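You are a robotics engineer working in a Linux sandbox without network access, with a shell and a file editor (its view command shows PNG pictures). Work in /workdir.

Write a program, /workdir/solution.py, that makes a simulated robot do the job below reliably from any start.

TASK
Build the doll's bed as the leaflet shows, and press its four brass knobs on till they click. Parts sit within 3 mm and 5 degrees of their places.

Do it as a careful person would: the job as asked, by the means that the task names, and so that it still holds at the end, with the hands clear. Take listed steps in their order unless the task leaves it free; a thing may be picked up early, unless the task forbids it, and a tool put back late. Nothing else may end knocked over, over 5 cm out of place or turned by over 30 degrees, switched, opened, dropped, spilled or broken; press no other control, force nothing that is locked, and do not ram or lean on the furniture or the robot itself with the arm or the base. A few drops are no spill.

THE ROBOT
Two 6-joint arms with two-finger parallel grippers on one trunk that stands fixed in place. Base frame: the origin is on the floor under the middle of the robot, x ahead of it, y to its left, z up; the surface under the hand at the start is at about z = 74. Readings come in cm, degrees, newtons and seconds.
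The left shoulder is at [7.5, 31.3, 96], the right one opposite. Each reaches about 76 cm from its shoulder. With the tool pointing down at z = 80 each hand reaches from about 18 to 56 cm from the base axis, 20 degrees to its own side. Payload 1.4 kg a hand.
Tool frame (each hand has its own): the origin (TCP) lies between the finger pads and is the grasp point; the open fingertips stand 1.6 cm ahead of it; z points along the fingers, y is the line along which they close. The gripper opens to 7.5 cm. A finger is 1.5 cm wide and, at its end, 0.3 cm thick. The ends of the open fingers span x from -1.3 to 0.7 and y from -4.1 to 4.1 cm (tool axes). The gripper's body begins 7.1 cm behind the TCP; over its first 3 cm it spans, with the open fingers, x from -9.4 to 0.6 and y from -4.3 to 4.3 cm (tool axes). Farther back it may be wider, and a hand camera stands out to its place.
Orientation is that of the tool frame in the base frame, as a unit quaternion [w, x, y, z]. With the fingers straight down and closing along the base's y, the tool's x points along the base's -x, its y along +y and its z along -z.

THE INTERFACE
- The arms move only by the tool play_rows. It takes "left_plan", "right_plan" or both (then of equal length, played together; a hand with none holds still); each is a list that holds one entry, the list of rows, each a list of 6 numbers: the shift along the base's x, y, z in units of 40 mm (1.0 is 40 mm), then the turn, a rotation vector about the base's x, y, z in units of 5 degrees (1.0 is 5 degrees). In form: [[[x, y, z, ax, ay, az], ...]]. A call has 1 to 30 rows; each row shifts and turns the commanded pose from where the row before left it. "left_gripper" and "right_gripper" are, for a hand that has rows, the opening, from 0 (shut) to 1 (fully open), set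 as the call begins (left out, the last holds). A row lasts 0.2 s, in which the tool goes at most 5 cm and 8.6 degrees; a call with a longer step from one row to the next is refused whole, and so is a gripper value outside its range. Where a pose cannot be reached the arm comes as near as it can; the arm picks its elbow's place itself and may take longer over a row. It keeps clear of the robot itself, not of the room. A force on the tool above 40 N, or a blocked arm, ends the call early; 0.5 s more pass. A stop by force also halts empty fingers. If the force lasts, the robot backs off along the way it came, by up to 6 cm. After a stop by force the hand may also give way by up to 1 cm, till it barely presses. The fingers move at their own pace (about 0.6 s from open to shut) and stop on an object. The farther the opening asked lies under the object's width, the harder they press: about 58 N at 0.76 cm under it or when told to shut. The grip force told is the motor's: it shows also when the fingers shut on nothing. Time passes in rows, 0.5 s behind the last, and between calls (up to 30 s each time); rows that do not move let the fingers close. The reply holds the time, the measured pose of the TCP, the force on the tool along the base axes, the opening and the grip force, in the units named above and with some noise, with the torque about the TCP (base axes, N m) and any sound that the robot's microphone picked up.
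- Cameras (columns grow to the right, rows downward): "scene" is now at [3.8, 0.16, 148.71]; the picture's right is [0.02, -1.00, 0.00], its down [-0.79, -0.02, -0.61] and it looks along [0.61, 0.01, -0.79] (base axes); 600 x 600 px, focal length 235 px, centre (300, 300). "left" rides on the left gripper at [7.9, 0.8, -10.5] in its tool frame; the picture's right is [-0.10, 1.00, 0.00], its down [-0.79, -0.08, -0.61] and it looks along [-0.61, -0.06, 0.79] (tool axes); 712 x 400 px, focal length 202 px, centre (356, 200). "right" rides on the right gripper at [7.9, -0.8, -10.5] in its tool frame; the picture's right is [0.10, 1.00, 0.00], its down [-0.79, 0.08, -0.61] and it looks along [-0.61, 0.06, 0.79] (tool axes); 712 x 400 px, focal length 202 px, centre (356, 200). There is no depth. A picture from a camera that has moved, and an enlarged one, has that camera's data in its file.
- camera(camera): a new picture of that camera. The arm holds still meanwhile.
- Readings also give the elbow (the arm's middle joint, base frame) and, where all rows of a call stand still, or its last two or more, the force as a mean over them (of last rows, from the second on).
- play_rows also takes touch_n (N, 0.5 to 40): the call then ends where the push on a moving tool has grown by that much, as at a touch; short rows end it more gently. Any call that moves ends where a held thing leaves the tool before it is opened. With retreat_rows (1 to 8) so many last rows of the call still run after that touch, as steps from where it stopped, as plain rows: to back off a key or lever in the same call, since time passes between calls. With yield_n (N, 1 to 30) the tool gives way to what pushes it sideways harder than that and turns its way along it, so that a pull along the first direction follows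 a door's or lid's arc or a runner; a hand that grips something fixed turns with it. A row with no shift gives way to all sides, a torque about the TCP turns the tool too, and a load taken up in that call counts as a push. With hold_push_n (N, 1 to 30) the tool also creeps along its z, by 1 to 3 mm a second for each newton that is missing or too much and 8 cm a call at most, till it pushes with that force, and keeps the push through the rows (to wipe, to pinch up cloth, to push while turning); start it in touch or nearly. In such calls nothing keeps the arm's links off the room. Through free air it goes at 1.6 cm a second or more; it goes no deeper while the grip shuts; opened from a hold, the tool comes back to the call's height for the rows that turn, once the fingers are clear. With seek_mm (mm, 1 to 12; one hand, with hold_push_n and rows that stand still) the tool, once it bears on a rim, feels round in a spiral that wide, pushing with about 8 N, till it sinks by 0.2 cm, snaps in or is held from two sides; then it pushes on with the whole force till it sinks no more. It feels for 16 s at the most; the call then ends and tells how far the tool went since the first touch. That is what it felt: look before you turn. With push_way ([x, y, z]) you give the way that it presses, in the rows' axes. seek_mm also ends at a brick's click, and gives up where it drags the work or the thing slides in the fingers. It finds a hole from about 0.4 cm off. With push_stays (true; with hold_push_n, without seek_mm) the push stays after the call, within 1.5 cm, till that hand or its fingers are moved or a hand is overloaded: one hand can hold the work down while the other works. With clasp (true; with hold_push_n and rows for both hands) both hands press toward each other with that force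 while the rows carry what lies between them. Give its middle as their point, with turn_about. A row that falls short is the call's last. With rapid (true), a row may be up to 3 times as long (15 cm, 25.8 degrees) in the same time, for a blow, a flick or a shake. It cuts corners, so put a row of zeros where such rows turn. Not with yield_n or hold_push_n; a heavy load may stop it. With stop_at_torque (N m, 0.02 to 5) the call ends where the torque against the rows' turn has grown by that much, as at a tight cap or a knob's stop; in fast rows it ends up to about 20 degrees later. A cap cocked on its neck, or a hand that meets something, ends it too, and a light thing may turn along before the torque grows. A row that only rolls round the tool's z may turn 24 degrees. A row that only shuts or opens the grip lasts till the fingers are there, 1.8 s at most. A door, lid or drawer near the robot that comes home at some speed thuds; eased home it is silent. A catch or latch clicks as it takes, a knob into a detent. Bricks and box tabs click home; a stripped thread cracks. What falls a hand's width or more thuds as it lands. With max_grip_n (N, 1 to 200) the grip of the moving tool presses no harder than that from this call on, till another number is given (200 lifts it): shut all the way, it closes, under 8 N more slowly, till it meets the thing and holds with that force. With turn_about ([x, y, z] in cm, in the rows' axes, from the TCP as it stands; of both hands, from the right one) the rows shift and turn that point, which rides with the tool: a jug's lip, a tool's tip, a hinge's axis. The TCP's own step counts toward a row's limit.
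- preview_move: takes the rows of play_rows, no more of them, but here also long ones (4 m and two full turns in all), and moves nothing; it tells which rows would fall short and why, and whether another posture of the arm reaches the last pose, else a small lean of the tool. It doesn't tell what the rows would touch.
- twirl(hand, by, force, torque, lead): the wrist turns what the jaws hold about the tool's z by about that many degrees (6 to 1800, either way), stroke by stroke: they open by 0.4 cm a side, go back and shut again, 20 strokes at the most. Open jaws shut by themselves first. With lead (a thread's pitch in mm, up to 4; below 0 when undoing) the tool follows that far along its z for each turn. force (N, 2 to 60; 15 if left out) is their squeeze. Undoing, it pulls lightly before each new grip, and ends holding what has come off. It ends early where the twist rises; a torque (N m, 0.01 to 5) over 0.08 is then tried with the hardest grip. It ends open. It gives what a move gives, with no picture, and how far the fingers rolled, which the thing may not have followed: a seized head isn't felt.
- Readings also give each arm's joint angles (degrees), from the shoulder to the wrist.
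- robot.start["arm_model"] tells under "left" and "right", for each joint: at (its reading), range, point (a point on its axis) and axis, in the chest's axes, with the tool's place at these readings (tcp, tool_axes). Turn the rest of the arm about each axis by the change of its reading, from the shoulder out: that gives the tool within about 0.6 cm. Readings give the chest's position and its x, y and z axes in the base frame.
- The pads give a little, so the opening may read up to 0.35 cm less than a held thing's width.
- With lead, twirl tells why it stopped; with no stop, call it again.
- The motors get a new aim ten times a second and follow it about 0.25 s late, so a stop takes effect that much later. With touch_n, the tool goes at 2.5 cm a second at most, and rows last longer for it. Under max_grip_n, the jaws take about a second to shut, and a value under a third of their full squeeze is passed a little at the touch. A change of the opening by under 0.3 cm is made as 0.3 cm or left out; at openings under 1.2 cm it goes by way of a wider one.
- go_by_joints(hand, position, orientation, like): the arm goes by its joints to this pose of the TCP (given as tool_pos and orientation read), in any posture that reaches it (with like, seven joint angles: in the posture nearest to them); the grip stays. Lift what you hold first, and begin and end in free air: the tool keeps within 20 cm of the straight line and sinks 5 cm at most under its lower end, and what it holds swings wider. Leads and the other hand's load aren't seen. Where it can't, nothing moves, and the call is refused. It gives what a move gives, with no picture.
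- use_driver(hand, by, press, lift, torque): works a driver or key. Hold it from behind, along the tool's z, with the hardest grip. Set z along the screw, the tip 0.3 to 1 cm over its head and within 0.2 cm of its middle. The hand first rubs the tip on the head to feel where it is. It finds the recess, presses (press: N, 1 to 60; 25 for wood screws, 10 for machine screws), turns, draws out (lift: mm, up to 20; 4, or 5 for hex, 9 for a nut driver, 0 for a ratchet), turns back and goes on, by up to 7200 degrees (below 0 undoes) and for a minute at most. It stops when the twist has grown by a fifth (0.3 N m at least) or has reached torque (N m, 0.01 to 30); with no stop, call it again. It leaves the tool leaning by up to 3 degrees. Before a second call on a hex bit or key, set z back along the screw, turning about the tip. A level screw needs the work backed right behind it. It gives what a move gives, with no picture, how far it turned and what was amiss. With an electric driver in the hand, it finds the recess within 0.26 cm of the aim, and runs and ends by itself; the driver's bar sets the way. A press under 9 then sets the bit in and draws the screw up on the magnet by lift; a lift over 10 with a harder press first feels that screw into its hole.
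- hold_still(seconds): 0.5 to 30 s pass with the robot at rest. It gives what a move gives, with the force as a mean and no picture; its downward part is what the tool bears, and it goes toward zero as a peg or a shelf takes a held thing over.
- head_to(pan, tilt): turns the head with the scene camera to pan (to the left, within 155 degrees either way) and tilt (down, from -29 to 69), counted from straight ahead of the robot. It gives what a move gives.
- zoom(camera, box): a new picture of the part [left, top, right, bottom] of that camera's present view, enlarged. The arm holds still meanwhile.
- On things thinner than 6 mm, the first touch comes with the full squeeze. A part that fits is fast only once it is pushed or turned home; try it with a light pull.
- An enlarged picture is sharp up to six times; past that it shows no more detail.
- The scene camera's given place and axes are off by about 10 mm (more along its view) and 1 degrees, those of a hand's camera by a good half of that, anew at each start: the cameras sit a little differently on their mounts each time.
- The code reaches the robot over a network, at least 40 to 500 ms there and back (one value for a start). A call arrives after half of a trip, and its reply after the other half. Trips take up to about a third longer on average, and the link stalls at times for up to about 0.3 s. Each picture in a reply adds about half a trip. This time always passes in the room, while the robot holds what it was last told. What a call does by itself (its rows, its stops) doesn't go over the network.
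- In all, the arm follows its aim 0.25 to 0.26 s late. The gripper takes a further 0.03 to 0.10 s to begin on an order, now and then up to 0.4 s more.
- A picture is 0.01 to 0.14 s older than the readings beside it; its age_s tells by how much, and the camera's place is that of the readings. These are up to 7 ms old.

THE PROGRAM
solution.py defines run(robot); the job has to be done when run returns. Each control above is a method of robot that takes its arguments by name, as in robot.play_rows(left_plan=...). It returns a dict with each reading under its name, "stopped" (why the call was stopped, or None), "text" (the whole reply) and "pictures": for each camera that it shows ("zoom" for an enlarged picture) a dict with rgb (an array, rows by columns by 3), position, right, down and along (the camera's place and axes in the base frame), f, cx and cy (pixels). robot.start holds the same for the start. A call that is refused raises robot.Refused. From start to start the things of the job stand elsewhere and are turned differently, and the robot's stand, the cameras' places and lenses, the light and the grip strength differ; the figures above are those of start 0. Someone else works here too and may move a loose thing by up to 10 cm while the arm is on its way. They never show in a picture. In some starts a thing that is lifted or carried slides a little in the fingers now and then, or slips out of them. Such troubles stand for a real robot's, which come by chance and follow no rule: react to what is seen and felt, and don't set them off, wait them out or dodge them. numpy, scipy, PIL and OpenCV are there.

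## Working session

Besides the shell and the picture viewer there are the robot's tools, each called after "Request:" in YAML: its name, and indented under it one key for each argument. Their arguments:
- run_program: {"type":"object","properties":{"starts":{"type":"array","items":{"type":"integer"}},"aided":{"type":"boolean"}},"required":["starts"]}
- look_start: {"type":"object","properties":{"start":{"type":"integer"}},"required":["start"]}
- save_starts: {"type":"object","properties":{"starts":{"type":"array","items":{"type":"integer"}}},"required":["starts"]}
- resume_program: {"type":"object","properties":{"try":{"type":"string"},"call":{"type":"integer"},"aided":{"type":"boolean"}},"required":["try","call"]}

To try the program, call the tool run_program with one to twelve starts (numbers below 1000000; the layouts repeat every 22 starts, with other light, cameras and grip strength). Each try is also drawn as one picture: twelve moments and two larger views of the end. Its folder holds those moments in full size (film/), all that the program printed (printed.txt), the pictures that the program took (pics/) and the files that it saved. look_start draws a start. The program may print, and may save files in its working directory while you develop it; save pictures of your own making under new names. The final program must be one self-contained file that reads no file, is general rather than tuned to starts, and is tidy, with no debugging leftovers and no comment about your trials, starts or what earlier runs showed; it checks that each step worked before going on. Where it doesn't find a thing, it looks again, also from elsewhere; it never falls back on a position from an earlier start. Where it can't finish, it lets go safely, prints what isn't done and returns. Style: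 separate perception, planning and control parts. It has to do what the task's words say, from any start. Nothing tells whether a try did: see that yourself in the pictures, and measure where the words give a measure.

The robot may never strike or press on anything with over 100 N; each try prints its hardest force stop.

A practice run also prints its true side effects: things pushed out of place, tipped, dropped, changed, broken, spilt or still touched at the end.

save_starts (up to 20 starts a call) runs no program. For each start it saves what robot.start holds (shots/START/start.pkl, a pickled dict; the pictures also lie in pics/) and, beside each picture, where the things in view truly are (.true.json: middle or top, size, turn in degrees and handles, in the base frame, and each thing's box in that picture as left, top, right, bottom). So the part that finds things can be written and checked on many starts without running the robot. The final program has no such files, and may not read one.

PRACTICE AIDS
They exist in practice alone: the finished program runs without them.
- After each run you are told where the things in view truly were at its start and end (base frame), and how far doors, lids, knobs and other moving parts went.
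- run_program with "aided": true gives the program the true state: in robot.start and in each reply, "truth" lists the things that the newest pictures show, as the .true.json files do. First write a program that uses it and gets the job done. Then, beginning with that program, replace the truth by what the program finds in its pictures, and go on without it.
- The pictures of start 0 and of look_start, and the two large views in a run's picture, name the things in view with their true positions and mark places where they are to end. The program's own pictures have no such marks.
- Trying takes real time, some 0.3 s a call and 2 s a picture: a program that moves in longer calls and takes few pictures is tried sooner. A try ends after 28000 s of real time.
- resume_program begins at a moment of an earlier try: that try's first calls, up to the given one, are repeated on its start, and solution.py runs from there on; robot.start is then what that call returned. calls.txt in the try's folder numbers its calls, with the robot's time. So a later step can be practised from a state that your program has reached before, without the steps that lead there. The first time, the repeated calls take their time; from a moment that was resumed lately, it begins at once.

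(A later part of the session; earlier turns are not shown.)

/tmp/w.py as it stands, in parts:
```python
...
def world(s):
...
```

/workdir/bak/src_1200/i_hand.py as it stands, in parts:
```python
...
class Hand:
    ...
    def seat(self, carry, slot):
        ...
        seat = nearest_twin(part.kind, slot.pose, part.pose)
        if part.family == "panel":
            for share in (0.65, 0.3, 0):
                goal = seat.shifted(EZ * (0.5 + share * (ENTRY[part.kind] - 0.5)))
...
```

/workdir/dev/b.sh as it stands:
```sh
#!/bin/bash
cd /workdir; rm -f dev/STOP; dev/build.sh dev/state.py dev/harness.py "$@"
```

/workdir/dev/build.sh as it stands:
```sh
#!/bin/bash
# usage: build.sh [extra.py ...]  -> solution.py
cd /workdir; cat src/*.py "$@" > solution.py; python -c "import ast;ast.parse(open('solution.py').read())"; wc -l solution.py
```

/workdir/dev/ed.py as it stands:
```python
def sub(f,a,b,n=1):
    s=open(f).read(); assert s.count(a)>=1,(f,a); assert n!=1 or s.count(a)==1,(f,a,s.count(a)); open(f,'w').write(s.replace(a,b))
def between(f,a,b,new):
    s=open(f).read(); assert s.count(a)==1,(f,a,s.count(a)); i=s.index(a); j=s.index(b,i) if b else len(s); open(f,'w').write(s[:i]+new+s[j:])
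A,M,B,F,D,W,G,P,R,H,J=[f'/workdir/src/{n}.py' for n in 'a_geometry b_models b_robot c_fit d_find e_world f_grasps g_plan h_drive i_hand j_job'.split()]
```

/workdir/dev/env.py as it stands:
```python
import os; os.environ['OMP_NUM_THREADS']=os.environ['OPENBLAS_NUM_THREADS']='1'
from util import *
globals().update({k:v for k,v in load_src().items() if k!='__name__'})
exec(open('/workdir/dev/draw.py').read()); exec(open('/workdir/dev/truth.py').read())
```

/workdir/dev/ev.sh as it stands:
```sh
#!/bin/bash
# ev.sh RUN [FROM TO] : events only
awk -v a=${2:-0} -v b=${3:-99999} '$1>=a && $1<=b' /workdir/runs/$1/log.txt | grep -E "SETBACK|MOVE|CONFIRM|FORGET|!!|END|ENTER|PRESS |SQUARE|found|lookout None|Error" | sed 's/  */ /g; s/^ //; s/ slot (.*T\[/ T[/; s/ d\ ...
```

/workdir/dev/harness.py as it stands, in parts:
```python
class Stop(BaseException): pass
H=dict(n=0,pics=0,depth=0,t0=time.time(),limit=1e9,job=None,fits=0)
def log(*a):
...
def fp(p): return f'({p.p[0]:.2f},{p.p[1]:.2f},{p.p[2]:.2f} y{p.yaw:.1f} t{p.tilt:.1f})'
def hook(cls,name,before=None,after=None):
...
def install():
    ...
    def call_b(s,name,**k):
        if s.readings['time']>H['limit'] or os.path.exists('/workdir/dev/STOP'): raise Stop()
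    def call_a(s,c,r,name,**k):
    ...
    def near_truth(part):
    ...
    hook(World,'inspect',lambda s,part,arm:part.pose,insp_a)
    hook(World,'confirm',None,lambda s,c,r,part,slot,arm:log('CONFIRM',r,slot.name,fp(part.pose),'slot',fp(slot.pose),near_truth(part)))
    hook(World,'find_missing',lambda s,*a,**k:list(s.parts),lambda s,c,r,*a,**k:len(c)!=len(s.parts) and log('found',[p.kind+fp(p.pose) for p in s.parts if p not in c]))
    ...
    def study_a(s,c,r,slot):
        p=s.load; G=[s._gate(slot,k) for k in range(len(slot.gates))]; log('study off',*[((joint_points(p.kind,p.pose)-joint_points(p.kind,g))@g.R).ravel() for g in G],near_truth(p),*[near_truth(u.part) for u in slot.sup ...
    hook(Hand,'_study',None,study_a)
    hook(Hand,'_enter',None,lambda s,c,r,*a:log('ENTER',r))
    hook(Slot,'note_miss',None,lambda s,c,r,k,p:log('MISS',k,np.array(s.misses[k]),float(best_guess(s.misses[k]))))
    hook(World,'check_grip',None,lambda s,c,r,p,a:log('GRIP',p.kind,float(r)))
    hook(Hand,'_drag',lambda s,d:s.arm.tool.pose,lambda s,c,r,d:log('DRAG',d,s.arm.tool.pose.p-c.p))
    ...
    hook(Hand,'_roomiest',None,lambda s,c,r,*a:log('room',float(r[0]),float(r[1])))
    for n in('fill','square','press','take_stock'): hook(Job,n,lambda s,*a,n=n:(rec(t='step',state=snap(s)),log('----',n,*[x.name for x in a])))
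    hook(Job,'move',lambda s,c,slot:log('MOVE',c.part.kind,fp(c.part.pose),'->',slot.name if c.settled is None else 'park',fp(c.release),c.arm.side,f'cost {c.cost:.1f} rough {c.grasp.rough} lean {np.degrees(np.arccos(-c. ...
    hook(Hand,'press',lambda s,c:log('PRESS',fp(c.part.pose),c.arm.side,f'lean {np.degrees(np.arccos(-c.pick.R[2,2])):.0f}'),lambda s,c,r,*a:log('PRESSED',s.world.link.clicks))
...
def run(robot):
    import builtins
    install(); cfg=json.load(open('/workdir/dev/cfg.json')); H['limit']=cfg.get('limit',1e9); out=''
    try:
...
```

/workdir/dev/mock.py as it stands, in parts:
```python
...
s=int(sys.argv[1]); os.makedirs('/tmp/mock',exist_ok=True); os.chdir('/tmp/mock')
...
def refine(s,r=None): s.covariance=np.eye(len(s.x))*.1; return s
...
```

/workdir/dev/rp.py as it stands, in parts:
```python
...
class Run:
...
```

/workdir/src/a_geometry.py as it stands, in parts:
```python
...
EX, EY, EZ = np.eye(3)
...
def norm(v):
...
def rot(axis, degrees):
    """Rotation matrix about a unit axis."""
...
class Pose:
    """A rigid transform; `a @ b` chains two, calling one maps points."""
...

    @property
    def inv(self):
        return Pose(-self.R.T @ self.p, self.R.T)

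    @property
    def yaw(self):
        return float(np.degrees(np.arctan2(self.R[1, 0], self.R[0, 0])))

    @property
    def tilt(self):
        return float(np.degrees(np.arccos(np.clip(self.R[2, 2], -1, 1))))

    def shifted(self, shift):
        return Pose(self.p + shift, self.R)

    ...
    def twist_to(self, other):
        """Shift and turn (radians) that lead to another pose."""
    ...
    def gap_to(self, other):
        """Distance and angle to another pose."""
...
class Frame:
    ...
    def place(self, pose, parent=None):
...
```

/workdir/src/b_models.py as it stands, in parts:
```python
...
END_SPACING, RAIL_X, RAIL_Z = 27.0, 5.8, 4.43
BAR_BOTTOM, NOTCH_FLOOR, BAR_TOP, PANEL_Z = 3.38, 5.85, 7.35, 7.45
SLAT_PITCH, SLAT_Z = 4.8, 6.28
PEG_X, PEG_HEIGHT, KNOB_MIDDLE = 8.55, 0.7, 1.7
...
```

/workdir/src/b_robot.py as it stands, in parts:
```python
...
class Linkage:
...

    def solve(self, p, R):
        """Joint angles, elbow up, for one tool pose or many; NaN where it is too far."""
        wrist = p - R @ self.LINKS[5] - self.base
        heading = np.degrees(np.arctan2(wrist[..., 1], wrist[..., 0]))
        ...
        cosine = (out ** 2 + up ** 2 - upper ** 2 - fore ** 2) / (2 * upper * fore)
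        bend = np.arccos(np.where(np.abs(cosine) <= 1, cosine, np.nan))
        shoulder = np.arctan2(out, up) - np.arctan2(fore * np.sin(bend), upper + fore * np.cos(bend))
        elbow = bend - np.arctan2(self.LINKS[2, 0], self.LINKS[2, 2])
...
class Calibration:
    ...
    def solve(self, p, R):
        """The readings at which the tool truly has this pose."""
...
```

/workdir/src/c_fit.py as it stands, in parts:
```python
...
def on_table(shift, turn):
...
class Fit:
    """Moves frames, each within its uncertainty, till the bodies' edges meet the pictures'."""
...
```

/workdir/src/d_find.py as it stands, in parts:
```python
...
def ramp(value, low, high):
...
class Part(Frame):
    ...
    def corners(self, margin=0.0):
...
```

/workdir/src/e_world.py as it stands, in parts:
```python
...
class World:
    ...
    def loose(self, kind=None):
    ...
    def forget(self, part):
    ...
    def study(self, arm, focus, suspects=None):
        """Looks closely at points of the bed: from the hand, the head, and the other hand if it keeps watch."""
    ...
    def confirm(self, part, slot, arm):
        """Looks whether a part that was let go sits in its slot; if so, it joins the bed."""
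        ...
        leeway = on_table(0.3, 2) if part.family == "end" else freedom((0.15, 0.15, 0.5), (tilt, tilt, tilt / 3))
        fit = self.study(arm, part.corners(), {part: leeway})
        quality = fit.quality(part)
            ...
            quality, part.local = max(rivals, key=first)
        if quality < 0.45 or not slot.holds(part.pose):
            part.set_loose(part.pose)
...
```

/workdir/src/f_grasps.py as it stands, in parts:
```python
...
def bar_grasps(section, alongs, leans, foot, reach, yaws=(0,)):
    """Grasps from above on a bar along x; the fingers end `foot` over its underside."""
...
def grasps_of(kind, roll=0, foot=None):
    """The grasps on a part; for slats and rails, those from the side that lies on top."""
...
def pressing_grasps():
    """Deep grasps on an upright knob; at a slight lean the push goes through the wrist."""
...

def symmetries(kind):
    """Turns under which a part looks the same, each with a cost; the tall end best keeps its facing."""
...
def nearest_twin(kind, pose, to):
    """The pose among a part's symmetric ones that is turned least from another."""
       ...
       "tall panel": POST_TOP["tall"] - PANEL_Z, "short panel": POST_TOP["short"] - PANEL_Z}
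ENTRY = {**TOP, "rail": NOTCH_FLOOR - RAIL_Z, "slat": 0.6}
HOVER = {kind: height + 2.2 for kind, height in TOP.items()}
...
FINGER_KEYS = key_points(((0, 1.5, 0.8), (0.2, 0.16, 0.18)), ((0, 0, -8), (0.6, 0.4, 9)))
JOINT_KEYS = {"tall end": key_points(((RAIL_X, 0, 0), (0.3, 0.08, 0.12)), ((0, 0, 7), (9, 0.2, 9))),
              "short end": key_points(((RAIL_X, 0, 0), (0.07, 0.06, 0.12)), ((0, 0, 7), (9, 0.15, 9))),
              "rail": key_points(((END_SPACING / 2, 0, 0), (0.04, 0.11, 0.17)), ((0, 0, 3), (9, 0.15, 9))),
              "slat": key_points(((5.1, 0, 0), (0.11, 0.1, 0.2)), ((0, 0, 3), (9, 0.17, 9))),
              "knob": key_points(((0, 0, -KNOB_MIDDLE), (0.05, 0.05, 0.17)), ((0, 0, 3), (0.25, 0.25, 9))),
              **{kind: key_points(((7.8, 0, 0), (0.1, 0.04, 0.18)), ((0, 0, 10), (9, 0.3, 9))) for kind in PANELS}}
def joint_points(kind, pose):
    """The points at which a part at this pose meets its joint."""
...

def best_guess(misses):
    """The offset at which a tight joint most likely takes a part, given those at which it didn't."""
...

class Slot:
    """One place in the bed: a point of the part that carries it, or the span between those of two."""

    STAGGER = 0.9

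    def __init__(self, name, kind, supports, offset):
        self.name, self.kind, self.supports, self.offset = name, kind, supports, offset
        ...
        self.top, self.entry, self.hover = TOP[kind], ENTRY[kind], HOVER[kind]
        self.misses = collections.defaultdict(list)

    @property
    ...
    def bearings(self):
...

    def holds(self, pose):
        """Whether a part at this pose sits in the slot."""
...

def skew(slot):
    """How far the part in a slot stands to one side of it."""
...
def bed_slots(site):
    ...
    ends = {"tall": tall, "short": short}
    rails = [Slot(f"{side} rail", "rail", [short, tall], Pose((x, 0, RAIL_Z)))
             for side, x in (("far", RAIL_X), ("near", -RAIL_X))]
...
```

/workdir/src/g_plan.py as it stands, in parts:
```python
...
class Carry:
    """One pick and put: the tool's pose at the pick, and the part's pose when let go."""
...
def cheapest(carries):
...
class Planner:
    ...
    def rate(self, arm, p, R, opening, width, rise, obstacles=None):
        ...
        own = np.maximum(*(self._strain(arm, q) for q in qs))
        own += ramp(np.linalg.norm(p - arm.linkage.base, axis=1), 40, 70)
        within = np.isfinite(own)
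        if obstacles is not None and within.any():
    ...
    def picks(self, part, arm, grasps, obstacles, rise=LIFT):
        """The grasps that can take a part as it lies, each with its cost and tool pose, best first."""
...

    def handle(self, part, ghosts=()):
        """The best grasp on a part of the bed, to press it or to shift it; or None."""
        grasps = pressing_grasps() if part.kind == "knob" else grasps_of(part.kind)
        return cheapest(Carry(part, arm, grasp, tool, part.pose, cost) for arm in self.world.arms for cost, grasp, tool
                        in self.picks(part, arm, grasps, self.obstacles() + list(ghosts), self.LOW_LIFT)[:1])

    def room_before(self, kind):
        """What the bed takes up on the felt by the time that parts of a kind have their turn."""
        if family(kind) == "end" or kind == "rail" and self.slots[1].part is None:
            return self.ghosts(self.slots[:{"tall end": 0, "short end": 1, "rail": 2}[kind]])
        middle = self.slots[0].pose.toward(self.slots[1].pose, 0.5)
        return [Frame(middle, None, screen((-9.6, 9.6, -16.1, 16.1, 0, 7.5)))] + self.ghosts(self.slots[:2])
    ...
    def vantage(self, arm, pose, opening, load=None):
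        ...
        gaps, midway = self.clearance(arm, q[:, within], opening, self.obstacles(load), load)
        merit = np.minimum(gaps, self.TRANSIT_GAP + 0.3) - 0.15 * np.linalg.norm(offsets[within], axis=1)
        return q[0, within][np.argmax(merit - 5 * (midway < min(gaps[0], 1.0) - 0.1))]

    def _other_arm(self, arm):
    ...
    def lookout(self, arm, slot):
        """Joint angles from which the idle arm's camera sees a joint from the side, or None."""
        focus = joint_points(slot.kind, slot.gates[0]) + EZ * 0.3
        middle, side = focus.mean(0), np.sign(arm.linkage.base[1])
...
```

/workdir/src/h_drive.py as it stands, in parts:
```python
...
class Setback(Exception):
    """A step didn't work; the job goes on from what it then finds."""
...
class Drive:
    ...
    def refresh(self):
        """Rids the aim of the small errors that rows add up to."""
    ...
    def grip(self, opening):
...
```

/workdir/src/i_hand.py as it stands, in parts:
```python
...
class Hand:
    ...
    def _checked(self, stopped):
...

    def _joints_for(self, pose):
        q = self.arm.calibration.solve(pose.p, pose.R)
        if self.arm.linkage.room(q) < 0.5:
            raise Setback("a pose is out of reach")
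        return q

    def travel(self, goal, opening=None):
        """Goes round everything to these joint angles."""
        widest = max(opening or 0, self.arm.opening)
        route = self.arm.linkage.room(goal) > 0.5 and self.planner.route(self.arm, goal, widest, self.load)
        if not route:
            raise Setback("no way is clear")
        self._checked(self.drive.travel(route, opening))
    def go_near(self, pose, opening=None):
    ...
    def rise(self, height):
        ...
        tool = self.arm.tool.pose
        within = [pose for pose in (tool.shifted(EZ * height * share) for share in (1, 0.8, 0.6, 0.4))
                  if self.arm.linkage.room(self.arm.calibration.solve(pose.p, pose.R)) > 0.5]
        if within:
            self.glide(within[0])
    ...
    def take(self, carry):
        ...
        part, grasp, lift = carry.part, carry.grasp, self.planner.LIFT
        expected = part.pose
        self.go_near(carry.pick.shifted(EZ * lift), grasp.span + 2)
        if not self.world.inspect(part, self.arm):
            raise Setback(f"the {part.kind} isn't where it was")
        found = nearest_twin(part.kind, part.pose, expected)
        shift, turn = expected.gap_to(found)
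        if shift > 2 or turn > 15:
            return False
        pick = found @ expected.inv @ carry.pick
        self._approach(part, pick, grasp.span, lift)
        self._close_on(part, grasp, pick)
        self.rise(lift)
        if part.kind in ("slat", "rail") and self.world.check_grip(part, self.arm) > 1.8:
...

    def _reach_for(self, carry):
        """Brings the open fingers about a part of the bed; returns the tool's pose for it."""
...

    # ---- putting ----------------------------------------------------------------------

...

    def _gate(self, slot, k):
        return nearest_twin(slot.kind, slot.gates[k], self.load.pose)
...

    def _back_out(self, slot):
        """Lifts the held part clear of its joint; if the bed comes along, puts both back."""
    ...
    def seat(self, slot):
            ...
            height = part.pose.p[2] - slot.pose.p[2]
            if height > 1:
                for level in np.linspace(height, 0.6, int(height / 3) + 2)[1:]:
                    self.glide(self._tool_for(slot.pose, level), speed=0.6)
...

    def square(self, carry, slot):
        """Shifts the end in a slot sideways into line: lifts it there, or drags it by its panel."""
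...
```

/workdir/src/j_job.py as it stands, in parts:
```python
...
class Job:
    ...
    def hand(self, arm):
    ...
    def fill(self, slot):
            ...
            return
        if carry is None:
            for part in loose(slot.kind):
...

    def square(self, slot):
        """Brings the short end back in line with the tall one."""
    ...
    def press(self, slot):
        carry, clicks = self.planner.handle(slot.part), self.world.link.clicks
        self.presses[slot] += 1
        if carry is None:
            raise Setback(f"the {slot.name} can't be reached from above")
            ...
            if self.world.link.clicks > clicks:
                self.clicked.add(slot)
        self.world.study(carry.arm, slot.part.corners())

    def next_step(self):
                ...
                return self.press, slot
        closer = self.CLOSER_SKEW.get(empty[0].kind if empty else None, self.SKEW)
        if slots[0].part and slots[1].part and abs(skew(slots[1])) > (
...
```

```bash
cd /workdir; cp -r src bak/src_2200; cat > /tmp/e1.py <<'EOF'
import sys; sys.path.insert(0,'/workdir/dev')
from ed import *
# ---- slots
between(G,'def best_guess(misses):','class Slot:','')
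sub(G,'''    STAGGER = 0.9

''','')
sub(G,'''        self.misses = collections.defaultdict(list)
''','')
between(G,'''    @property
    def gates(self):''','    def holds(self, pose):','''    @property
    def gate(self):
        """The pose on its way down at which the part enters its joint."""
        return self.pose.shifted(EZ * self.entry)

    def stances(self, pose):
        """The ways in which a part that was let go at about this pose may rest here."""
        return [nearest_twin(self.kind, self.pose, pose)]

    def guides(self, pose):
        """Whether a part at this pose lies in the slot, but has yet to be slid home."""
        return False

''')
sub(G,'''def skew(slot):''','''class RailSlot(Slot):
    """In the ends' notches a rail may ride on a bar, till it is slid to where its own notch meets that bar."""

    RIDE = NOTCH_FLOOR - RAIL_Z

    @property
    def gate(self):
        """The rail aims at the short end, which is the lighter one to take along to the right spacing."""
        return Pose(self.bearings[0].p, self.pose.R) @ Pose((END_SPACING / 2, 0, self.entry))

    def _offsets(self, pose):
        """How far a rail's joints with the short and the tall end are from their seats."""
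        seat = self.pose
        joints = joint_points(self.kind, nearest_twin(self.kind, pose, seat))[::-1]
        return (joints - [bearing.p for bearing in self.bearings]) @ seat.R

    def stances(self, pose):
        along = self._offsets(pose)[:, 0].mean()
        riding = [Pose((along, 0, (short + tall) / 2), rot(EY, np.degrees((short - tall) / END_SPACING)))
                  for short, tall in self.RIDE * np.array([(0, 1), (1, 0), (1, 1)])]
        return [nearest_twin(self.kind, self.pose @ stance, pose) for stance in [Pose()] + riding]

    def guides(self, pose):
        return pose.tilt < 15 and bool(np.all(np.abs(self._offsets(pose) - EZ * self.RIDE / 2) < (2.5, 0.45, 1.2)))

    def slide(self, pose):
        """The shift that takes a rail a little past its seat on the first bar that it rides on, or None."""
        along = [x for x, _, z in self._offsets(pose) if z > self.RIDE - 0.35]
        return -np.copysign(min(abs(along[0]) + 0.3, 0.6), along[0]) * self.pose.R[:, 0] if along else None


def skew(slot):''')
sub(G,'rails = [Slot(f"{side} rail"','rails = [RailSlot(f"{side} rail"')
sub(G,'"rail": NOTCH_FLOOR - RAIL_Z, "slat": 0.6}','"rail": 2.8, "slat": 0.6}')
sub(G,'(0.04, 0.11, 0.17)), ((0, 0, 3), (9, 0.15, 9))),','(0.09, 0.1, 0.17)), ((0, 0, 3), (9, 0.15, 9))),')
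sub(G,'''def symmetries(kind):''','''def straddling_grasps():
    """The fingertips in the slats' slots on both sides of a rail's tooth, just over their floors."""
    section = (-TOOTH / 2, TOOTH / 2, SLOT_FLOOR)
    return list(bar_grasps(section, (-SLAT_PITCH / 2, SLAT_PITCH / 2), (-30, -15, 0, 15, 30), 0.2, 9, (90,)))


def symmetries(kind):''')
sub(M,'SLAT_PITCH, SLAT_Z = 4.8, 6.28','SLAT_PITCH, SLAT_Z, TOOTH, SLOT_FLOOR = 4.8, 6.28, 2.66, 2.4')
# ---- planner
sub(P,'slot.gates[0]','slot.gate')
between(P,'    def handle(self, part, ghosts=()):','    def room_before','''    def handle(self, part, ghosts=()):
        """The best grasp on a part of the bed, to press it or to shift it; or None."""
        grasps, obstacles = grasps_of(part.kind), self.obstacles()
        if part.kind == "knob":
            grasps = pressing_grasps()
        elif part.kind == "rail":
            grasps, obstacles = straddling_grasps(), self.obstacles(part)
        return cheapest(Carry(part, arm, grasp, tool, part.pose, cost) for arm in self.world.arms for cost, grasp, tool
                        in self.picks(part, arm, grasps, obstacles + list(ghosts), self.LOW_LIFT)[:1])

''')
sub(P,'''        merit = np.minimum(gaps, self.TRANSIT_GAP + 0.3) - 0.15 * np.linalg.norm(offsets[within], axis=1)
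''','''        merit = np.minimum(gaps, self.TRANSIT_GAP + 0.3) - 0.15 * np.linalg.norm(offsets[within], axis=1)
        merit -= 1.5 * ramp(q[0, within, 2], 40, 24)
''')
# ---- robot
sub(B,'''    def solve(self, p, R):
        """Joint angles, elbow up, for one tool pose or many; NaN where it is too far."""''','''    def solve(self, p, R, nearest=False):
        """Joint angles, elbow up, for one tool pose or many; where it is too far, NaN or the `nearest`."""''')
sub(B,'''        bend = np.arccos(np.where(np.abs(cosine) <= 1, cosine, np.nan))
''','''        bend = np.arccos(np.clip(cosine, -1, 0.978) if nearest else np.where(np.abs(cosine) <= 1, cosine, np.nan))
''')
sub(B,'''    def solve(self, p, R):
        """The readings at which the tool truly has this pose."""
        true = self.linkage.solve(p - self.shift, R)''','''    def solve(self, p, R, nearest=False):
        """The readings at which the tool truly has this pose."""
        true = self.linkage.solve(p - self.shift, R, nearest)''')
# ---- world
between(W,'        fit = self.study(arm, part.corners(), {part: leeway})','        if quality < 0.45','''        dragged = {support.part: on_table(0.15, 1) for support in slot.supports if part.kind == "rail"}
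        fit = self.study(arm, part.corners(), {part: leeway, **dragged})
        quality, stances = fit.quality(part), slot.stances(part.pose)
        if len(stances) > 1 or not slot.holds(part.pose) and part.family != "end":
            rivals = []
            for pose in [part.pose] + stances:
                part.place(pose, part.parent)
                rival = Fit(fit.views, [part], {part: leeway * 0.15}, self.things + self.screens).refine((4, 3))
                rivals.append((rival.quality() + 0.08 * (pose in stances), part.local))
            quality, part.local = max(rivals, key=first)
''')
# ---- hand
between(H,'    def _joints_for(self, pose):','    def travel(','''    def _joints_for(self, pose):
        """The joint angles for a tool pose, or for one close by if the arm can't quite reach it."""
        calibration, linkage = self.arm.calibration, self.arm.linkage
        q = np.clip(calibration.solve(pose.p, pose.R, nearest=True), linkage.low + 0.5, linkage.high - 0.5)
        if calibration.pose(q).gap_to(pose)[0] > 0.8:
            raise Setback("a pose is out of reach")
        return q

    def _reaches(self, pose):
        return self.arm.linkage.room(self.arm.calibration.solve(pose.p, pose.R)) > 0.5

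''')
sub(H,'''        within = [pose for pose in (tool.shifted(EZ * height * share) for share in (1, 0.8, 0.6, 0.4))
                  if self.arm.linkage.room(self.arm.calibration.solve(pose.p, pose.R)) > 0.5]
''','''        within = list(filter(self._reaches, (tool.shifted(EZ * height * share) for share in (1, 0.8, 0.6, 0.4))))
''')
sub(H,'''        if shift > 2 or turn > 15:
            return False
        pick = found @ expected.inv @ carry.pick
''','''        pick = found @ expected.inv @ carry.pick
        if shift > 2 or turn > 15 or not (self._reaches(pick) and self._reaches(pick.shifted(EZ * lift))):
            return False
''')
between(H,'    def _reach_for(self, carry):','    # ---- putting','''    def _stand_over(self, carry, opening):
        """Looks at a part of the bed from just above; returns the tool's pose for working on it."""
        part, expected = carry.part, carry.part.pose
        self.go_near(carry.pick.shifted(EZ * self.planner.LOW_LIFT), opening)
        if self.world.study(self.arm, part.corners()).quality(part) < self.world.POOR:
            if part.kind == "knob":
                self.world.forget(part)
            raise Setback(f"the {part.kind} isn't where it was put")
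        if part.kind == "knob":
            return carry.pick.shifted(part.pose.p - expected.p)
        return nearest_twin(part.kind, part.pose, expected) @ expected.inv @ carry.pick

    def _reach_for(self, carry):
        """Brings the open fingers about a part of the bed; returns the tool's pose for it."""
        pick = self._stand_over(carry, carry.grasp.width + 2.4)
        self._approach(carry.part, pick, carry.grasp.width, self.planner.LOW_LIFT)
        self.steer(self.arm.tool, pick, FINGER_KEYS, slack=0.6, tries=4)
        return pick

''')
between(H,'    def _gate(self, slot, k):','    def _back_out','''    def _gate(self, slot):
        return nearest_twin(slot.kind, slot.gate, self.load.pose)

    def _line_up(self, slot):
        """Brings the held part to wait just over its gate; returns whether a look finds it about there."""
        part, keys, errors = self.load, JOINT_KEYS[slot.kind], [np.inf]
        lift, above = (EZ * self.DROP, 0) if part.family == "end" else (0, self.GATE)
        for _ in range(4):
            if self.steer(part, self._gate(slot).shifted(lift), keys, above):
                self._study(slot)
            errors.append(self.error(part, self._gate(slot).shifted(lift), keys, above))
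            if errors[-1] < 1.4 or min(errors[-2:]) > 3.5:
                break
        return errors[-1] < 3.5

    def _enter(self, slot):
        """Lowers the held part a little way through its gate; returns whether it went in."""
        part = self.load
        for bite in self.BITES:
            self._dip(part, slot.gate.p[2] - bite)
            self._study(slot)
            gate = self._gate(slot)
            off = (joint_points(part.kind, part.pose) - joint_points(part.kind, gate)) @ gate.R
            if off[:, 2].max() < -0.22 and np.abs(off[:, :2]).max() < 0.45:
                return True
            if off[:, 2].max() > -0.08:
                break
        self._dip(part, gate.p[2] + self.GATE)
        self._study(slot)
        return False

    def _insert(self, slot):
        """Takes the held part from over its slot into its joint; returns whether it went."""
        part, clear = self.load, slot.top - slot.entry + 0.9
        self.drive.refresh()
        self._study(slot)
        self.glide(self._tool_for(slot.gate, clear + 1.0), self._tool_for(slot.gate, clear + 0.1))
        self._study(slot)
        self.steer(part, self._gate(slot), JOINT_KEYS[slot.kind], clear, slack=2.2, tries=4)
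        for _ in range(4):
            if not self._line_up(slot):
                return False
            if part.family == "end" or self._enter(slot):
                return True
        return False

''')
sub(H,'slot.gates[0]','slot.gate',n=0)
sub(H,'''            if height > 1:
''','''            if part.family == "panel":
''')
sub(H,'''    def square(self, carry, slot):''','''    def shunt(self, carry, slot):
        """Slides a rail along the ends' notches till it drops, or presses it down if it rides on nothing.

        The fingers stand off-centre about a tooth and close by steps; the rail falls away from under them.
        """
        rail, tool, opening = carry.part, self.arm.tool, carry.grasp.width + 1.8
        pick = self._stand_over(carry, opening)
        slide = slot.slide(rail.pose)
        pick = pick if slide is None else pick.shifted(slide)
        self.glide(pick.shifted(EZ * 2.2), pick.shifted(EZ * 1.1))
        self.steer(tool, pick, FINGER_KEYS, above=0.9, slack=0.7, tries=5)
        if slide is None:
            self._dip(tool, pick.p[2] - 0.3 - (rail.pose.p - slot.pose.p)[2])
        else:
            self._dip(tool, pick.p[2])
            for room in (1.4, 1.0, 0.6, 0.2, 0.7):
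                self._checked(self.drive.grip(carry.grasp.width + room))
        self.rise(self.planner.LIFT)

    def square(self, carry, slot):''')
# ---- job
sub(J,'''        expected = part.pose
        if not self.world.confirm(part, slot, arm):
            seen = part.pose
            self.hands[arm].face(slot)
            part.place(expected)
            if not self.world.confirm(part, slot, arm):
''','''        expected = part.pose
        if not (self.world.confirm(part, slot, arm) or slot.guides(part.pose)):
            seen = part.pose
            self.hands[arm].face(slot)
            part.place(expected)
            if not (self.world.confirm(part, slot, arm) or slot.guides(part.pose)):
''')
sub(J,'''    def square(self, slot):''','''    def riders(self, slot):
        return [part for part in self.world.loose(slot.kind) if slot.guides(part.pose)]

    def shunt(self, slot):
        """Works the rail that lies in the ends' notches toward its seat."""
        carry = self.planner.handle(self.riders(slot)[0])
        if carry is None:
            raise Setback(f"the {slot.name} can't be reached")
        self.hand(carry.arm).shunt(carry, slot)
        self.check(carry.part, slot, carry.arm)

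    def square(self, slot):''')
sub(J,'''        closer = self.CLOSER_SKEW''','''        if empty and self.riders(empty[0]):
            return self.shunt, empty[0]
        closer = self.CLOSER_SKEW''')
sub(J,'''        self.presses[slot] += 1
        if carry is None:''','''        if carry is None:''')
sub(J,'''                self.clicked.add(slot)
''','''                self.clicked.add(slot)
        self.presses[slot] += 1
''')
# ---- harness
X='/workdir/dev/harness.py'
sub(X,"G=[s._gate(slot,k) for k in range(len(slot.gates))]","G=[s._gate(slot)]")
sub(X,"""    hook(Slot,'note_miss',None,lambda s,c,r,k,p:log('MISS',k,np.array(s.misses[k]),float(best_guess(s.misses[k]))))
""","""    hook(RailSlot,'slide',None,lambda s,c,r,p:log('SLIDE',r,s._offsets(p).ravel()))
    hook(Hand,'shunt',lambda s,c,slot:log('SHUNT',c.arm.side,f'lean {np.degrees(np.arccos(-c.pick.R[2,2])):.0f}'))
    hook(Hand,'_dip',None,lambda s,c,r,b,l:log('dip',float(b.pose.p[2]-l)))
""")
sub(X,"for n in('fill','square',","for n in('fill','shunt','square',")
sub(X,"fp(slot.pose),near_truth(part)))","fp(slot.pose),near_truth(part),*([slot._offsets(part.pose).ravel()]+[near_truth(u.part) for u in slot.supports] if part.kind=='rail' else [])))")
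EOF
python /tmp/e1.py && dev/b.sh && grep -n "def ramp" -A4 src/a_geometry.py; timeout 500 python dev/mock.py 3 2>&1 | tail -5; awk '$1>=900 && $1<=912' runs/019_start24/log.txt | cut -c1-190 | tail -12
```

```text
3119 solution.py
undone [] calls 782 pics 412 real 18 cpu 20
 901 1201.4    FIT#131 v4 q0.86 | bed 0.13,0.4 | rail 0.04,0.1 q0.88/511 (39.80,-8.51,83.15 y-91.3 t0.2) | tool 0.28,0.2 | tool 0.02,0.0 | T(45.16,5.31,74.90 y-2.9 t0.0) S[ 0.88 -0.18] 0.9  
 901 1201.4   study off [ 0.3   0.62  0.82  0.31  0.76 -0.07] [0.27 0.62 1.72 0.28 0.76 0.83] [0.34 0.62 2.4  0.36 0.76 1.52] [0.65 0.62 3.31 0.66 0.76 2.43] T[40.6, -8.6, 84.7] y-91.0 t0 d[
 905 1201.4   FIT#132 v4 q0.86 | bed 0.03,0.0 | rail 0.01,0.0 q0.89/529 (39.79,-8.50,83.12 y-91.3 t0.3) | tool 0.04,0.1 | tool 0.00,0.0 | T(45.18,5.33,74.90 y-3.0 t0.0) S[ 0.93 -0.21] 1.1  0
 906 1209.1   mv l 2 d [-0.33 -7.28 11.17 -3.91 -0.08  0.63] e [-0.03  1.95 -1.69  1.42 -0.29 -0.08]
 907 1210.3   anchor l [-0.01  0.06 -0.02  0.    0.   -0.  ]
 911 1210.3    FIT#133 v4 q0.86 | bed 0.09,0.3 | rail 0.04,0.1 q0.88/465 (38.99,-7.59,83.34 y-92.0 t1.7) | tool 0.28,0.1 | tool 0.02,0.1 | T(45.20,5.39,74.90 y-3.3 t0.0) S[ 1.02 -0.05] 0.0  
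 911 1210.3   study off [-0.27 -0.33  0.65 -0.27  0.05  0.46] [-0.3  -0.33  1.54 -0.3   0.05  1.36] [-0.23 -0.33  2.23 -0.22  0.05  2.04] [-0.13 -0.33  3.13 -0.13  0.05  2.94] T[39.8, -7.7, 
 911 1210.3   SETBACK a pose is out of reach
 912 1214.9   mv l 2 d [ 0.02  1.56 -5.79  4.24 -0.04  0.03] e [-0.03  0.69 -1.89  0.45 -0.03  0.05]
```

```bash
cd /workdir; grep -n "def ramp" -A4 src/*.py; awk '$1>=880 && $1<=901' runs/019_start24/log.txt | grep -v "FIT\|study off" | cut -c1-170 | tail -14; python - <<'EOF'
import sys; sys.path.insert(0,'/workdir/dev')
from rp import *
r=Run('019_start24')
for m in r.R:
    if m['t']=='move' and 880<=m['n']<=912: print(m['n'],m['side'],m['q0'].round(0),m['q'].round(0))
EOF
```

```text
src/d_find.py:12:def ramp(value, low, high):
src/d_find.py-13-    return np.clip((value - low) / (high - low), 0, 1)
src/d_find.py-14-
src/d_find.py-15-
src/d_find.py-16-def green_view(picture, camera):
 883 1180.3   steer [-1.9  0.6  0.2 -0.  -0.9  0.  -2.8 -0.8  1.6]
 884 1184.6    mv l 1 d [ 0.   -0.15  0.    0.11 -0.23 -0.22] e [-0.02  0.21 -1.81  1.22  0.21  0.13]
 885 1186.1    mv l 1 d [ 0.    0.69  0.    0.   -0.21  0.  ] e [ 0.01  0.52 -0.42  0.14 -0.08  0.09]
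 886 1187.5    mv l 1 d [ 0.   -0.31  0.    0.    0.   -0.21] e [-0.15  0.34 -1.57  0.73  0.   -0.28]
 887 1189.2    mv l 1 d [ 0.    0.18  0.52  0.   -0.36  0.44] e [ 0.04 -0.16 -1.02  0.47  0.03 -0.37]
 888 1190.8    mv l 1 d [ 0.    0.    1.34 -0.66  0.05  0.34] e [ 0.06 -0.03  1.15 -1.25 -0.01  0.12]
 888 1190.8   steered 5 [-3.8 -1.5  2.8 -0.  -2.1  0.1 -3.9 -2.2  2.7]
 892 1190.8   steer [-3.9  0.2  2.5 -0.  -1.7  0.1 -5.7 -3.2  3.9]
 893 1195.3    mv l 1 d [-0.22 -0.83  0.5   0.   -0.87 -0.6 ] e [-0.01  0.34  0.22 -0.17  0.07  0.13]
 894 1196.9    mv l 1 d [ 0.   -0.44  0.    0.   -0.16 -0.17] e [ 0.02  0.52 -1.07  0.48  0.03 -0.19]
 895 1198.4    mv l 1 d [0.   0.   0.   0.18 0.   0.17] e [ 0.03  0.07 -1.92  1.32  0.04  0.12]
 896 1199.9    mv l 1 d [0.   0.89 0.   0.   0.21 0.  ] e [-0.02 -0.75 -0.22  0.02  0.22 -0.04]
 897 1201.4    mv l 1 d [ 0.    0.86  0.    0.   -0.42 -0.03] e [ 0.09  0.99 -5.    1.75  0.11  0.05]
 897 1201.4   steered 5 [ -8.9  -3.4 -10.2  -0.   -3.2  -0.1 -10.   -3.7  -5.4]
884 left [-49.  68.  31.  63.  23.  39.] [-49.  68.  29.  65.  23.  38.]
885 left [-49.  68.  29.  65.  23.  38.] [-49.  70.  28.  65.  23.  39.]
886 left [-49.  70.  28.  65.  23.  39.] [-49.  70.  27.  65.  23.  38.]
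887 left [-49.  70.  27.  65.  23.  38.] [-49.  70.  26.  66.  22.  38.]
888 left [-49.  70.  26.  66.  22.  38.] [-49.  70.  29.  64.  22.  39.]
893 left [-49.  70.  29.  64.  22.  39.] [-49.  69.  30.  64.  22.  38.]
894 left [-49.  69.  30.  64.  22.  38.] [-49.  69.  28.  64.  21.  38.]
895 left [-49.  69.  28.  64.  21.  38.] [-49.  69.  27.  66.  21.  38.]
896 left [-49.  69.  27.  66.  21.  38.] [-49.  69.  26.  66.  22.  38.]
897 left [-49.  69.  26.  66.  22.  38.] [-49.  71.  21.  68.  22.  38.]
906 left [-49.  71.  21.  68.  22.  38.] [-49.  66.  31.  65.  21.  39.]
912 left [-49.  66.  31.  65.  21.  39.] [-49.  68.  23.  70.  21.  39.]
```

```bash
cd /workdir; python - <<'EOF'
import sys,glob; sys.path.insert(0,'/workdir/dev')
from rp import *
D=[]
for d in sorted(glob.glob('runs/019_start*'))+sorted(glob.glob('runs/017_start*')):
    try: r=Run(d.split('/')[1])
    except Exception as e: continue
    L={a.side:a.linkage for a in r.W.arms}
    for m in r.R:
        if m['t']=='move' and m['rows']==1:
            l=L[m['side']]; t=l.pose(m['goal']).twist_to(l.pose(m['q']))
            D.append((m['q0'][2],norm(t[:3]),np.degrees(norm(t[3:])),abs((m['q']-m['goal'])[2])))
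D=np.array(D)
for a,b in ((20,32),(32,37),(37,42),(42,48),(48,55),(55,65),(65,80),(80,100),(100,140)):
    s=D[(D[:,0]>=a)&(D[:,0]<b)]
    if len(s): print(a,b,len(s),np.median(s[:,1:],0).round(2),np.percentile(s[:,1:],90,axis=0).round(2))
EOF
```

```text
20 32 45 [0.56 0.73 1.09] [1.53 2.19 3.05]
32 37 82 [0.36 0.47 0.61] [0.92 1.1  1.91]
37 42 280 [0.2  0.27 0.21] [0.51 0.61 0.91]
42 48 302 [0.2  0.27 0.2 ] [0.45 0.55 0.81]
48 55 379 [0.14 0.26 0.08] [0.32 0.46 0.45]
55 65 431 [0.13 0.27 0.05] [0.32 0.5  0.2 ]
65 80 256 [0.12 0.23 0.03] [0.29 0.43 0.11]
80 100 640 [0.12 0.27 0.01] [0.23 0.49 0.06]
100 140 419 [0.11 0.27 0.02] [0.24 0.59 0.05]
```

```bash
cd /workdir; cat > /tmp/e2.py <<'EOF'
import sys; sys.path.insert(0,'/workdir/dev')
from ed import *
sub(P,'''        own += ramp(np.linalg.norm(p - arm.linkage.base, axis=1), 40, 70)
''','''        own += ramp(np.linalg.norm(p - arm.linkage.base, axis=1), 40, 70) + np.nan_to_num(ramp(qs[0][:, 2], 50, 37))
''')
X='/workdir/dev/harness.py'
sub(X,"    hook(Job,'move',","""    def stage_b(s,slot):
        if s.stage>=H.get('stage',99): raise Stop()
    hook(Job,'fill',stage_b)
    hook(Job,'move',""")
sub(X,"H['limit']=cfg.get('limit',1e9);","H['limit']=cfg.get('limit',1e9); H['stage']=cfg.get('stage',99);")
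EOF
python /tmp/e2.py && dev/b.sh; echo '{"setbacks":3,"limit":900,"stage":4,"resume":["019_start24",144]}' > dev/cfg.json
sed -i 's/SETBACK|MOVE|CONFIRM/SETBACK|MOVE|SLIDE|CONFIRM/' dev/ev.sh
```

```text
3122 solution.py
```

Request:
resume_program:
  try: "019_start24"
  call: 144
  aided: true

```text
start 24: the program ran to its end; ended at 473 s after 121 calls; force stops 0; side effects: none; picture: runs/020_start24/film.png
truly, at the start (base frame, cm): short bed end middle [60.2, -22.0, 81.5], turned 5.0 degrees; side rail middle [52.5, 15.5, 76.4], turned 0.0 degrees; side rail middle [52.5, 20.2, 76.4], turned 0.0 degrees; bed slat middle [39.5, 31.0, 75.6], turned -90.0 degrees; bed slat middle [48.2, 40.8, 74.7], turned 176.0 degrees; bed slat middle [49.9, 31.0, 75.6], turned -90.0 degrees; bed slat middle [55.1, 31.0, 75.6], turned -90.0 degrees; bed slat middle [68.2, 34.7, 75.6], turned -23.0 degrees; tall heart panel middle [53.5, -41.0, 81.0], turned -90.0 degrees; short heart panel middle [53.5, -36.0, 78.5], turned -90.0 degrees; bed knob middle [41.0, 9.0, 76.0], turned 104.0 degrees; bed knob middle [39.9, -16.2, 76.0], turned 84.0 degrees; bed knob middle [50.9, -3.3, 76.0], turned -44.0 degrees; bed knob middle [37.9, -12.0, 76.0], turned -18.0 degrees; panel holder middle [53.5, -38.5, 76.3], turned -90.0 degrees
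truly, at the end (base frame, cm): short bed end middle [46.1, -22.0, 81.5], turned 90.0 degrees; side rail middle [40.3, -8.5, 80.9], turned -90.0 degrees; side rail middle [51.9, -8.5, 80.9], turned 90.0 degrees; bed slat middle [39.5, 31.0, 75.6], turned -90.0 degrees; bed slat middle [48.2, 40.8, 74.7], turned 176.0 degrees; bed slat middle [49.9, 31.0, 75.6], turned -90.0 degrees; bed slat middle [55.1, 31.0, 75.6], turned -90.0 degrees; bed slat middle [68.2, 34.7, 75.6], turned -23.0 degrees; tall heart panel middle [53.5, -41.0, 81.0], turned -90.0 degrees; short heart panel middle [53.5, -36.0, 78.5], turned -90.0 degrees; bed knob middle [39.0, -47.1, 76.0], turned -138.0 degrees; bed knob middle [39.7, -32.3, 76.0], turned -139.0 degrees; bed knob middle [38.3, -36.6, 76.0], turned 26.0 degrees; bed knob middle [38.9, -40.7, 76.0], turned -7.0 degrees; tall bed end middle [46.1, 5.0, 83.5], turned -90.0 degrees; green felt board middle [54.0, -5.0, 74.4], turned -90.0 degrees
stopped calls 265 pics 59 real 1239 cpu 15
```

```bash
cd /workdir; grep -vE "FIT|steer|mv |anchor" runs/020_start24/log.txt | cut -c1-260
```

```text
 144  288.4 cwd /workdir/runs/020_start24 (6.377915019816426, 12)
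 144  288.4  ---- fill far rail
 144  288.4   MOVE rail (47.23,-7.55,74.90 y-8.3 t0.0) -> far rail (51.37,-8.67,79.33 y88.9 t0.0) right cost 1.4 rough False lean 15
 148  300.7    inspect True rail (47.58,-7.22,74.74 y-8.2 t1.1) moved 0.51,1 T[48.3, -7.2, 76.4] y-8.0 t0 d[0.73 0.05 0.16]
 148  300.7    room 4.00 1.40
 150  305.9     grip 0.00 -> 1.17
 152  308.2    GRIP rail 0.25
 153  315.8    lookout [-3.89 41.47 67.99 63.51 60.01 80.7 ]
 159  321.5    study off [-0.45  2.82  1.6  -0.41  3.23  2.97] T[48.9, -8.9, 86.0] y89.0 t3 d[ 0.79 -0.09  0.09] T[46.2, -22.0, 81.5] y90.0 t0 d[ 0.95 -0.06 -0.03] T[46.1, 5.0, 83.5] y-90.0 t0 d[ 0.72 -0.08 -0.03]
 164  327.2    study off [-0.17  0.08  0.98 -0.17  0.1   1.11] T[51.8, -8.7, 84.8] y90.0 t0 d[ 0.74 -0.09  0.13] T[46.2, -22.0, 81.5] y90.0 t0 d[ 0.92 -0.08 -0.03] T[46.1, 5.0, 83.5] y-90.0 t0 d[ 0.68 -0.11 -0.03]
 175  340.3    study off [ 0.1  -0.11  0.43  0.1  -0.11  0.29] T[52.0, -8.4, 84.1] y90.0 t0 d[ 0.72 -0.02  0.11] T[46.2, -22.0, 81.5] y90.0 t0 d[ 0.91 -0.06 -0.03] T[46.1, 5.0, 83.5] y-90.0 t0 d[ 0.67 -0.09 -0.03]
 177  346.3     dip -0.24
 181  346.3     study off [ 0.02  0.12 -0.74  0.02  0.14 -0.71] T[51.8, -8.5, 83.0] y90.0 t1 d[ 0.73 -0.02  0.09] T[46.2, -22.0, 81.5] y90.0 t0 d[ 0.9  -0.03 -0.03] T[46.1, 5.0, 83.5] y-90.0 t0 d[ 0.68 -0.08 -0.03]
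 181  346.3    ENTER True
 181  346.3    room 4.00 1.40
 182  350.2     grip 4.00 -> 3.94
 187  352.5    CONFIRM True far rail (51.15,-8.53,79.33 y89.7 t0.3) slot (51.16,-8.48,79.33 y89.7 t0.0) T[51.9, -8.5, 80.9] y90.0 t0 d[0.74 0.02 0.07] [-0.03  0.02  0.04 -0.06  0.   -0.04] T[46.2, -22.0, 81.5] y90.0 t0 d[ 0.91 -0.04 -0.03] T[46.1, 5.0, 83.5] y
 187  352.5  ---- fill near rail
 187  352.5   MOVE rail (51.86,15.17,74.90 y0.2 t0.0) -> near rail (39.56,-8.41,79.33 y-90.3 t0.0) left cost 3.8 rough False lean 30
 191  367.2    inspect True rail (51.83,15.62,74.90 y-0.5 t0.0) moved 0.45,1 T[52.5, 15.5, 76.4] y0.0 t0 d[ 0.67 -0.12  0.  ]
 191  367.2    room 4.00 1.40
 193  371.7     grip 0.00 -> 1.17
 195  373.9    GRIP rail 0.17
 196  381.3    lookout [-16.49  -1.73 112.36  67.43 -48.91 -89.71]
 202  386.6    study off [-3.11  1.72  5.85 -3.11  1.65  5.98] T[42.0, -5.4, 89.6] y-90.0 t1 d[ 0.77 -0.12  0.06] T[46.2, -22.0, 81.5] y90.0 t0 d[ 0.87 -0.07 -0.03] T[46.1, 5.0, 83.5] y-90.0 t0 d[ 0.72 -0.14 -0.03]
 207  392.5    study off [-0.31 -0.07  0.53 -0.31 -0.19  0.87] T[40.2, -8.2, 84.4] y-90.0 t1 d[ 0.76 -0.14  0.07] T[46.2, -22.0, 81.5] y90.0 t0 d[ 0.87 -0.1  -0.03] T[46.1, 5.0, 83.5] y-90.0 t0 d[ 0.7  -0.16 -0.03]
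 219  407.6    study off [0.06 0.05 0.5  0.06 0.11 0.36] T[40.4, -8.5, 84.1] y-90.0 t2 d[ 0.83 -0.14  0.04] T[46.2, -21.9, 81.5] y90.0 t0 d[ 0.88 -0.02 -0.03] T[46.1, 5.0, 83.5] y-90.0 t0 d[ 0.74 -0.12 -0.03]
 220  412.0     dip -0.60
 224  412.0     study off [-0.12 -0.1  -1.27 -0.11 -0.02 -0.83] T[40.2, -8.3, 82.6] y-90.0 t2 d[ 0.77 -0.16  0.02] T[46.2, -21.9, 81.5] y90.0 t0 d[ 0.91 -0.06 -0.03] T[46.1, 5.0, 83.5] y-90.0 t0 d[ 0.75 -0.15 -0.03]
 224  412.0    ENTER True
 224  412.0    room 4.00 1.31
 225  415.9     grip 4.00 -> 3.98
 230  418.2    CONFIRM False near rail (39.54,-8.26,80.08 y-90.2 t3.2) slot (39.53,-8.31,79.33 y89.8 t0.0) T[40.3, -8.4, 81.7] y-90.0 t3 d[ 0.76 -0.06  0.13] [ 0.06  0.01  0.    0.03 -0.02  1.49] T[46.1, -21.9, 81.5] y90.0 t0 d[ 0.8  -0.   -0.03] T[46.1, 5.0, 
 230  418.2 ---- shunt near rail
 232  429.0  SHUNT right lean 3
 236  434.5   SLIDE [-0.   -0.34 -0.  ] [0.08 0.01 0.   0.04 0.04 1.49]
 239  441.8   dip 0.04
 240  443.4    grip 4.06 -> 4.06
 241  444.5    grip 3.66 -> 3.67
 242  446.1    grip 3.26 -> 3.24
 243  447.1    grip 2.86 -> 2.85
 244  448.2    grip 3.36 -> 3.35
 248  450.4  CONFIRM False near rail (39.51,-8.59,80.07 y-90.1 t3.0) slot (39.55,-8.53,79.33 y89.8 t0.0) T[40.3, -8.7, 81.6] y-90.0 t3 d[ 0.79 -0.03  0.03] [ 0.04  0.02  0.05 -0.17  0.06  1.44] T[46.1, -22.1, 81.5] y91.0 t0 d[ 0.8  -0.03 -0.03] T[46.1, 4.9, 83
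 248  450.4 ---- shunt near rail
 248  450.4  SHUNT right lean 3
 252  454.2   SLIDE [0.   0.44 0.  ] [ 0.1   0.04  0.05 -0.14  0.07  1.44]
 256  463.0   dip -0.00
 257  464.5    grip 4.06 -> 4.06
 258  465.6    grip 3.66 -> 3.67
 259  467.2    grip 3.26 -> 3.28
 260  468.4    grip 2.86 -> 2.85
 261  469.5    grip 3.36 -> 3.35
 265  471.7  CONFIRM True near rail (39.51,-8.47,79.36 y89.9 t0.3) slot (39.55,-8.47,79.33 y89.8 t0.0) T[40.3, -8.5, 80.9] y-90.0 t0 d[ 0.8  -0.03  0.04] [ 0.07  0.01  0.01 -0.06  0.06  0.05] T[46.1, -22.0, 81.5] y90.0 t0 d[ 0.81  0.04 -0.03] T[46.1, 5.0, 83.5
 265  471.7 END stopped
```

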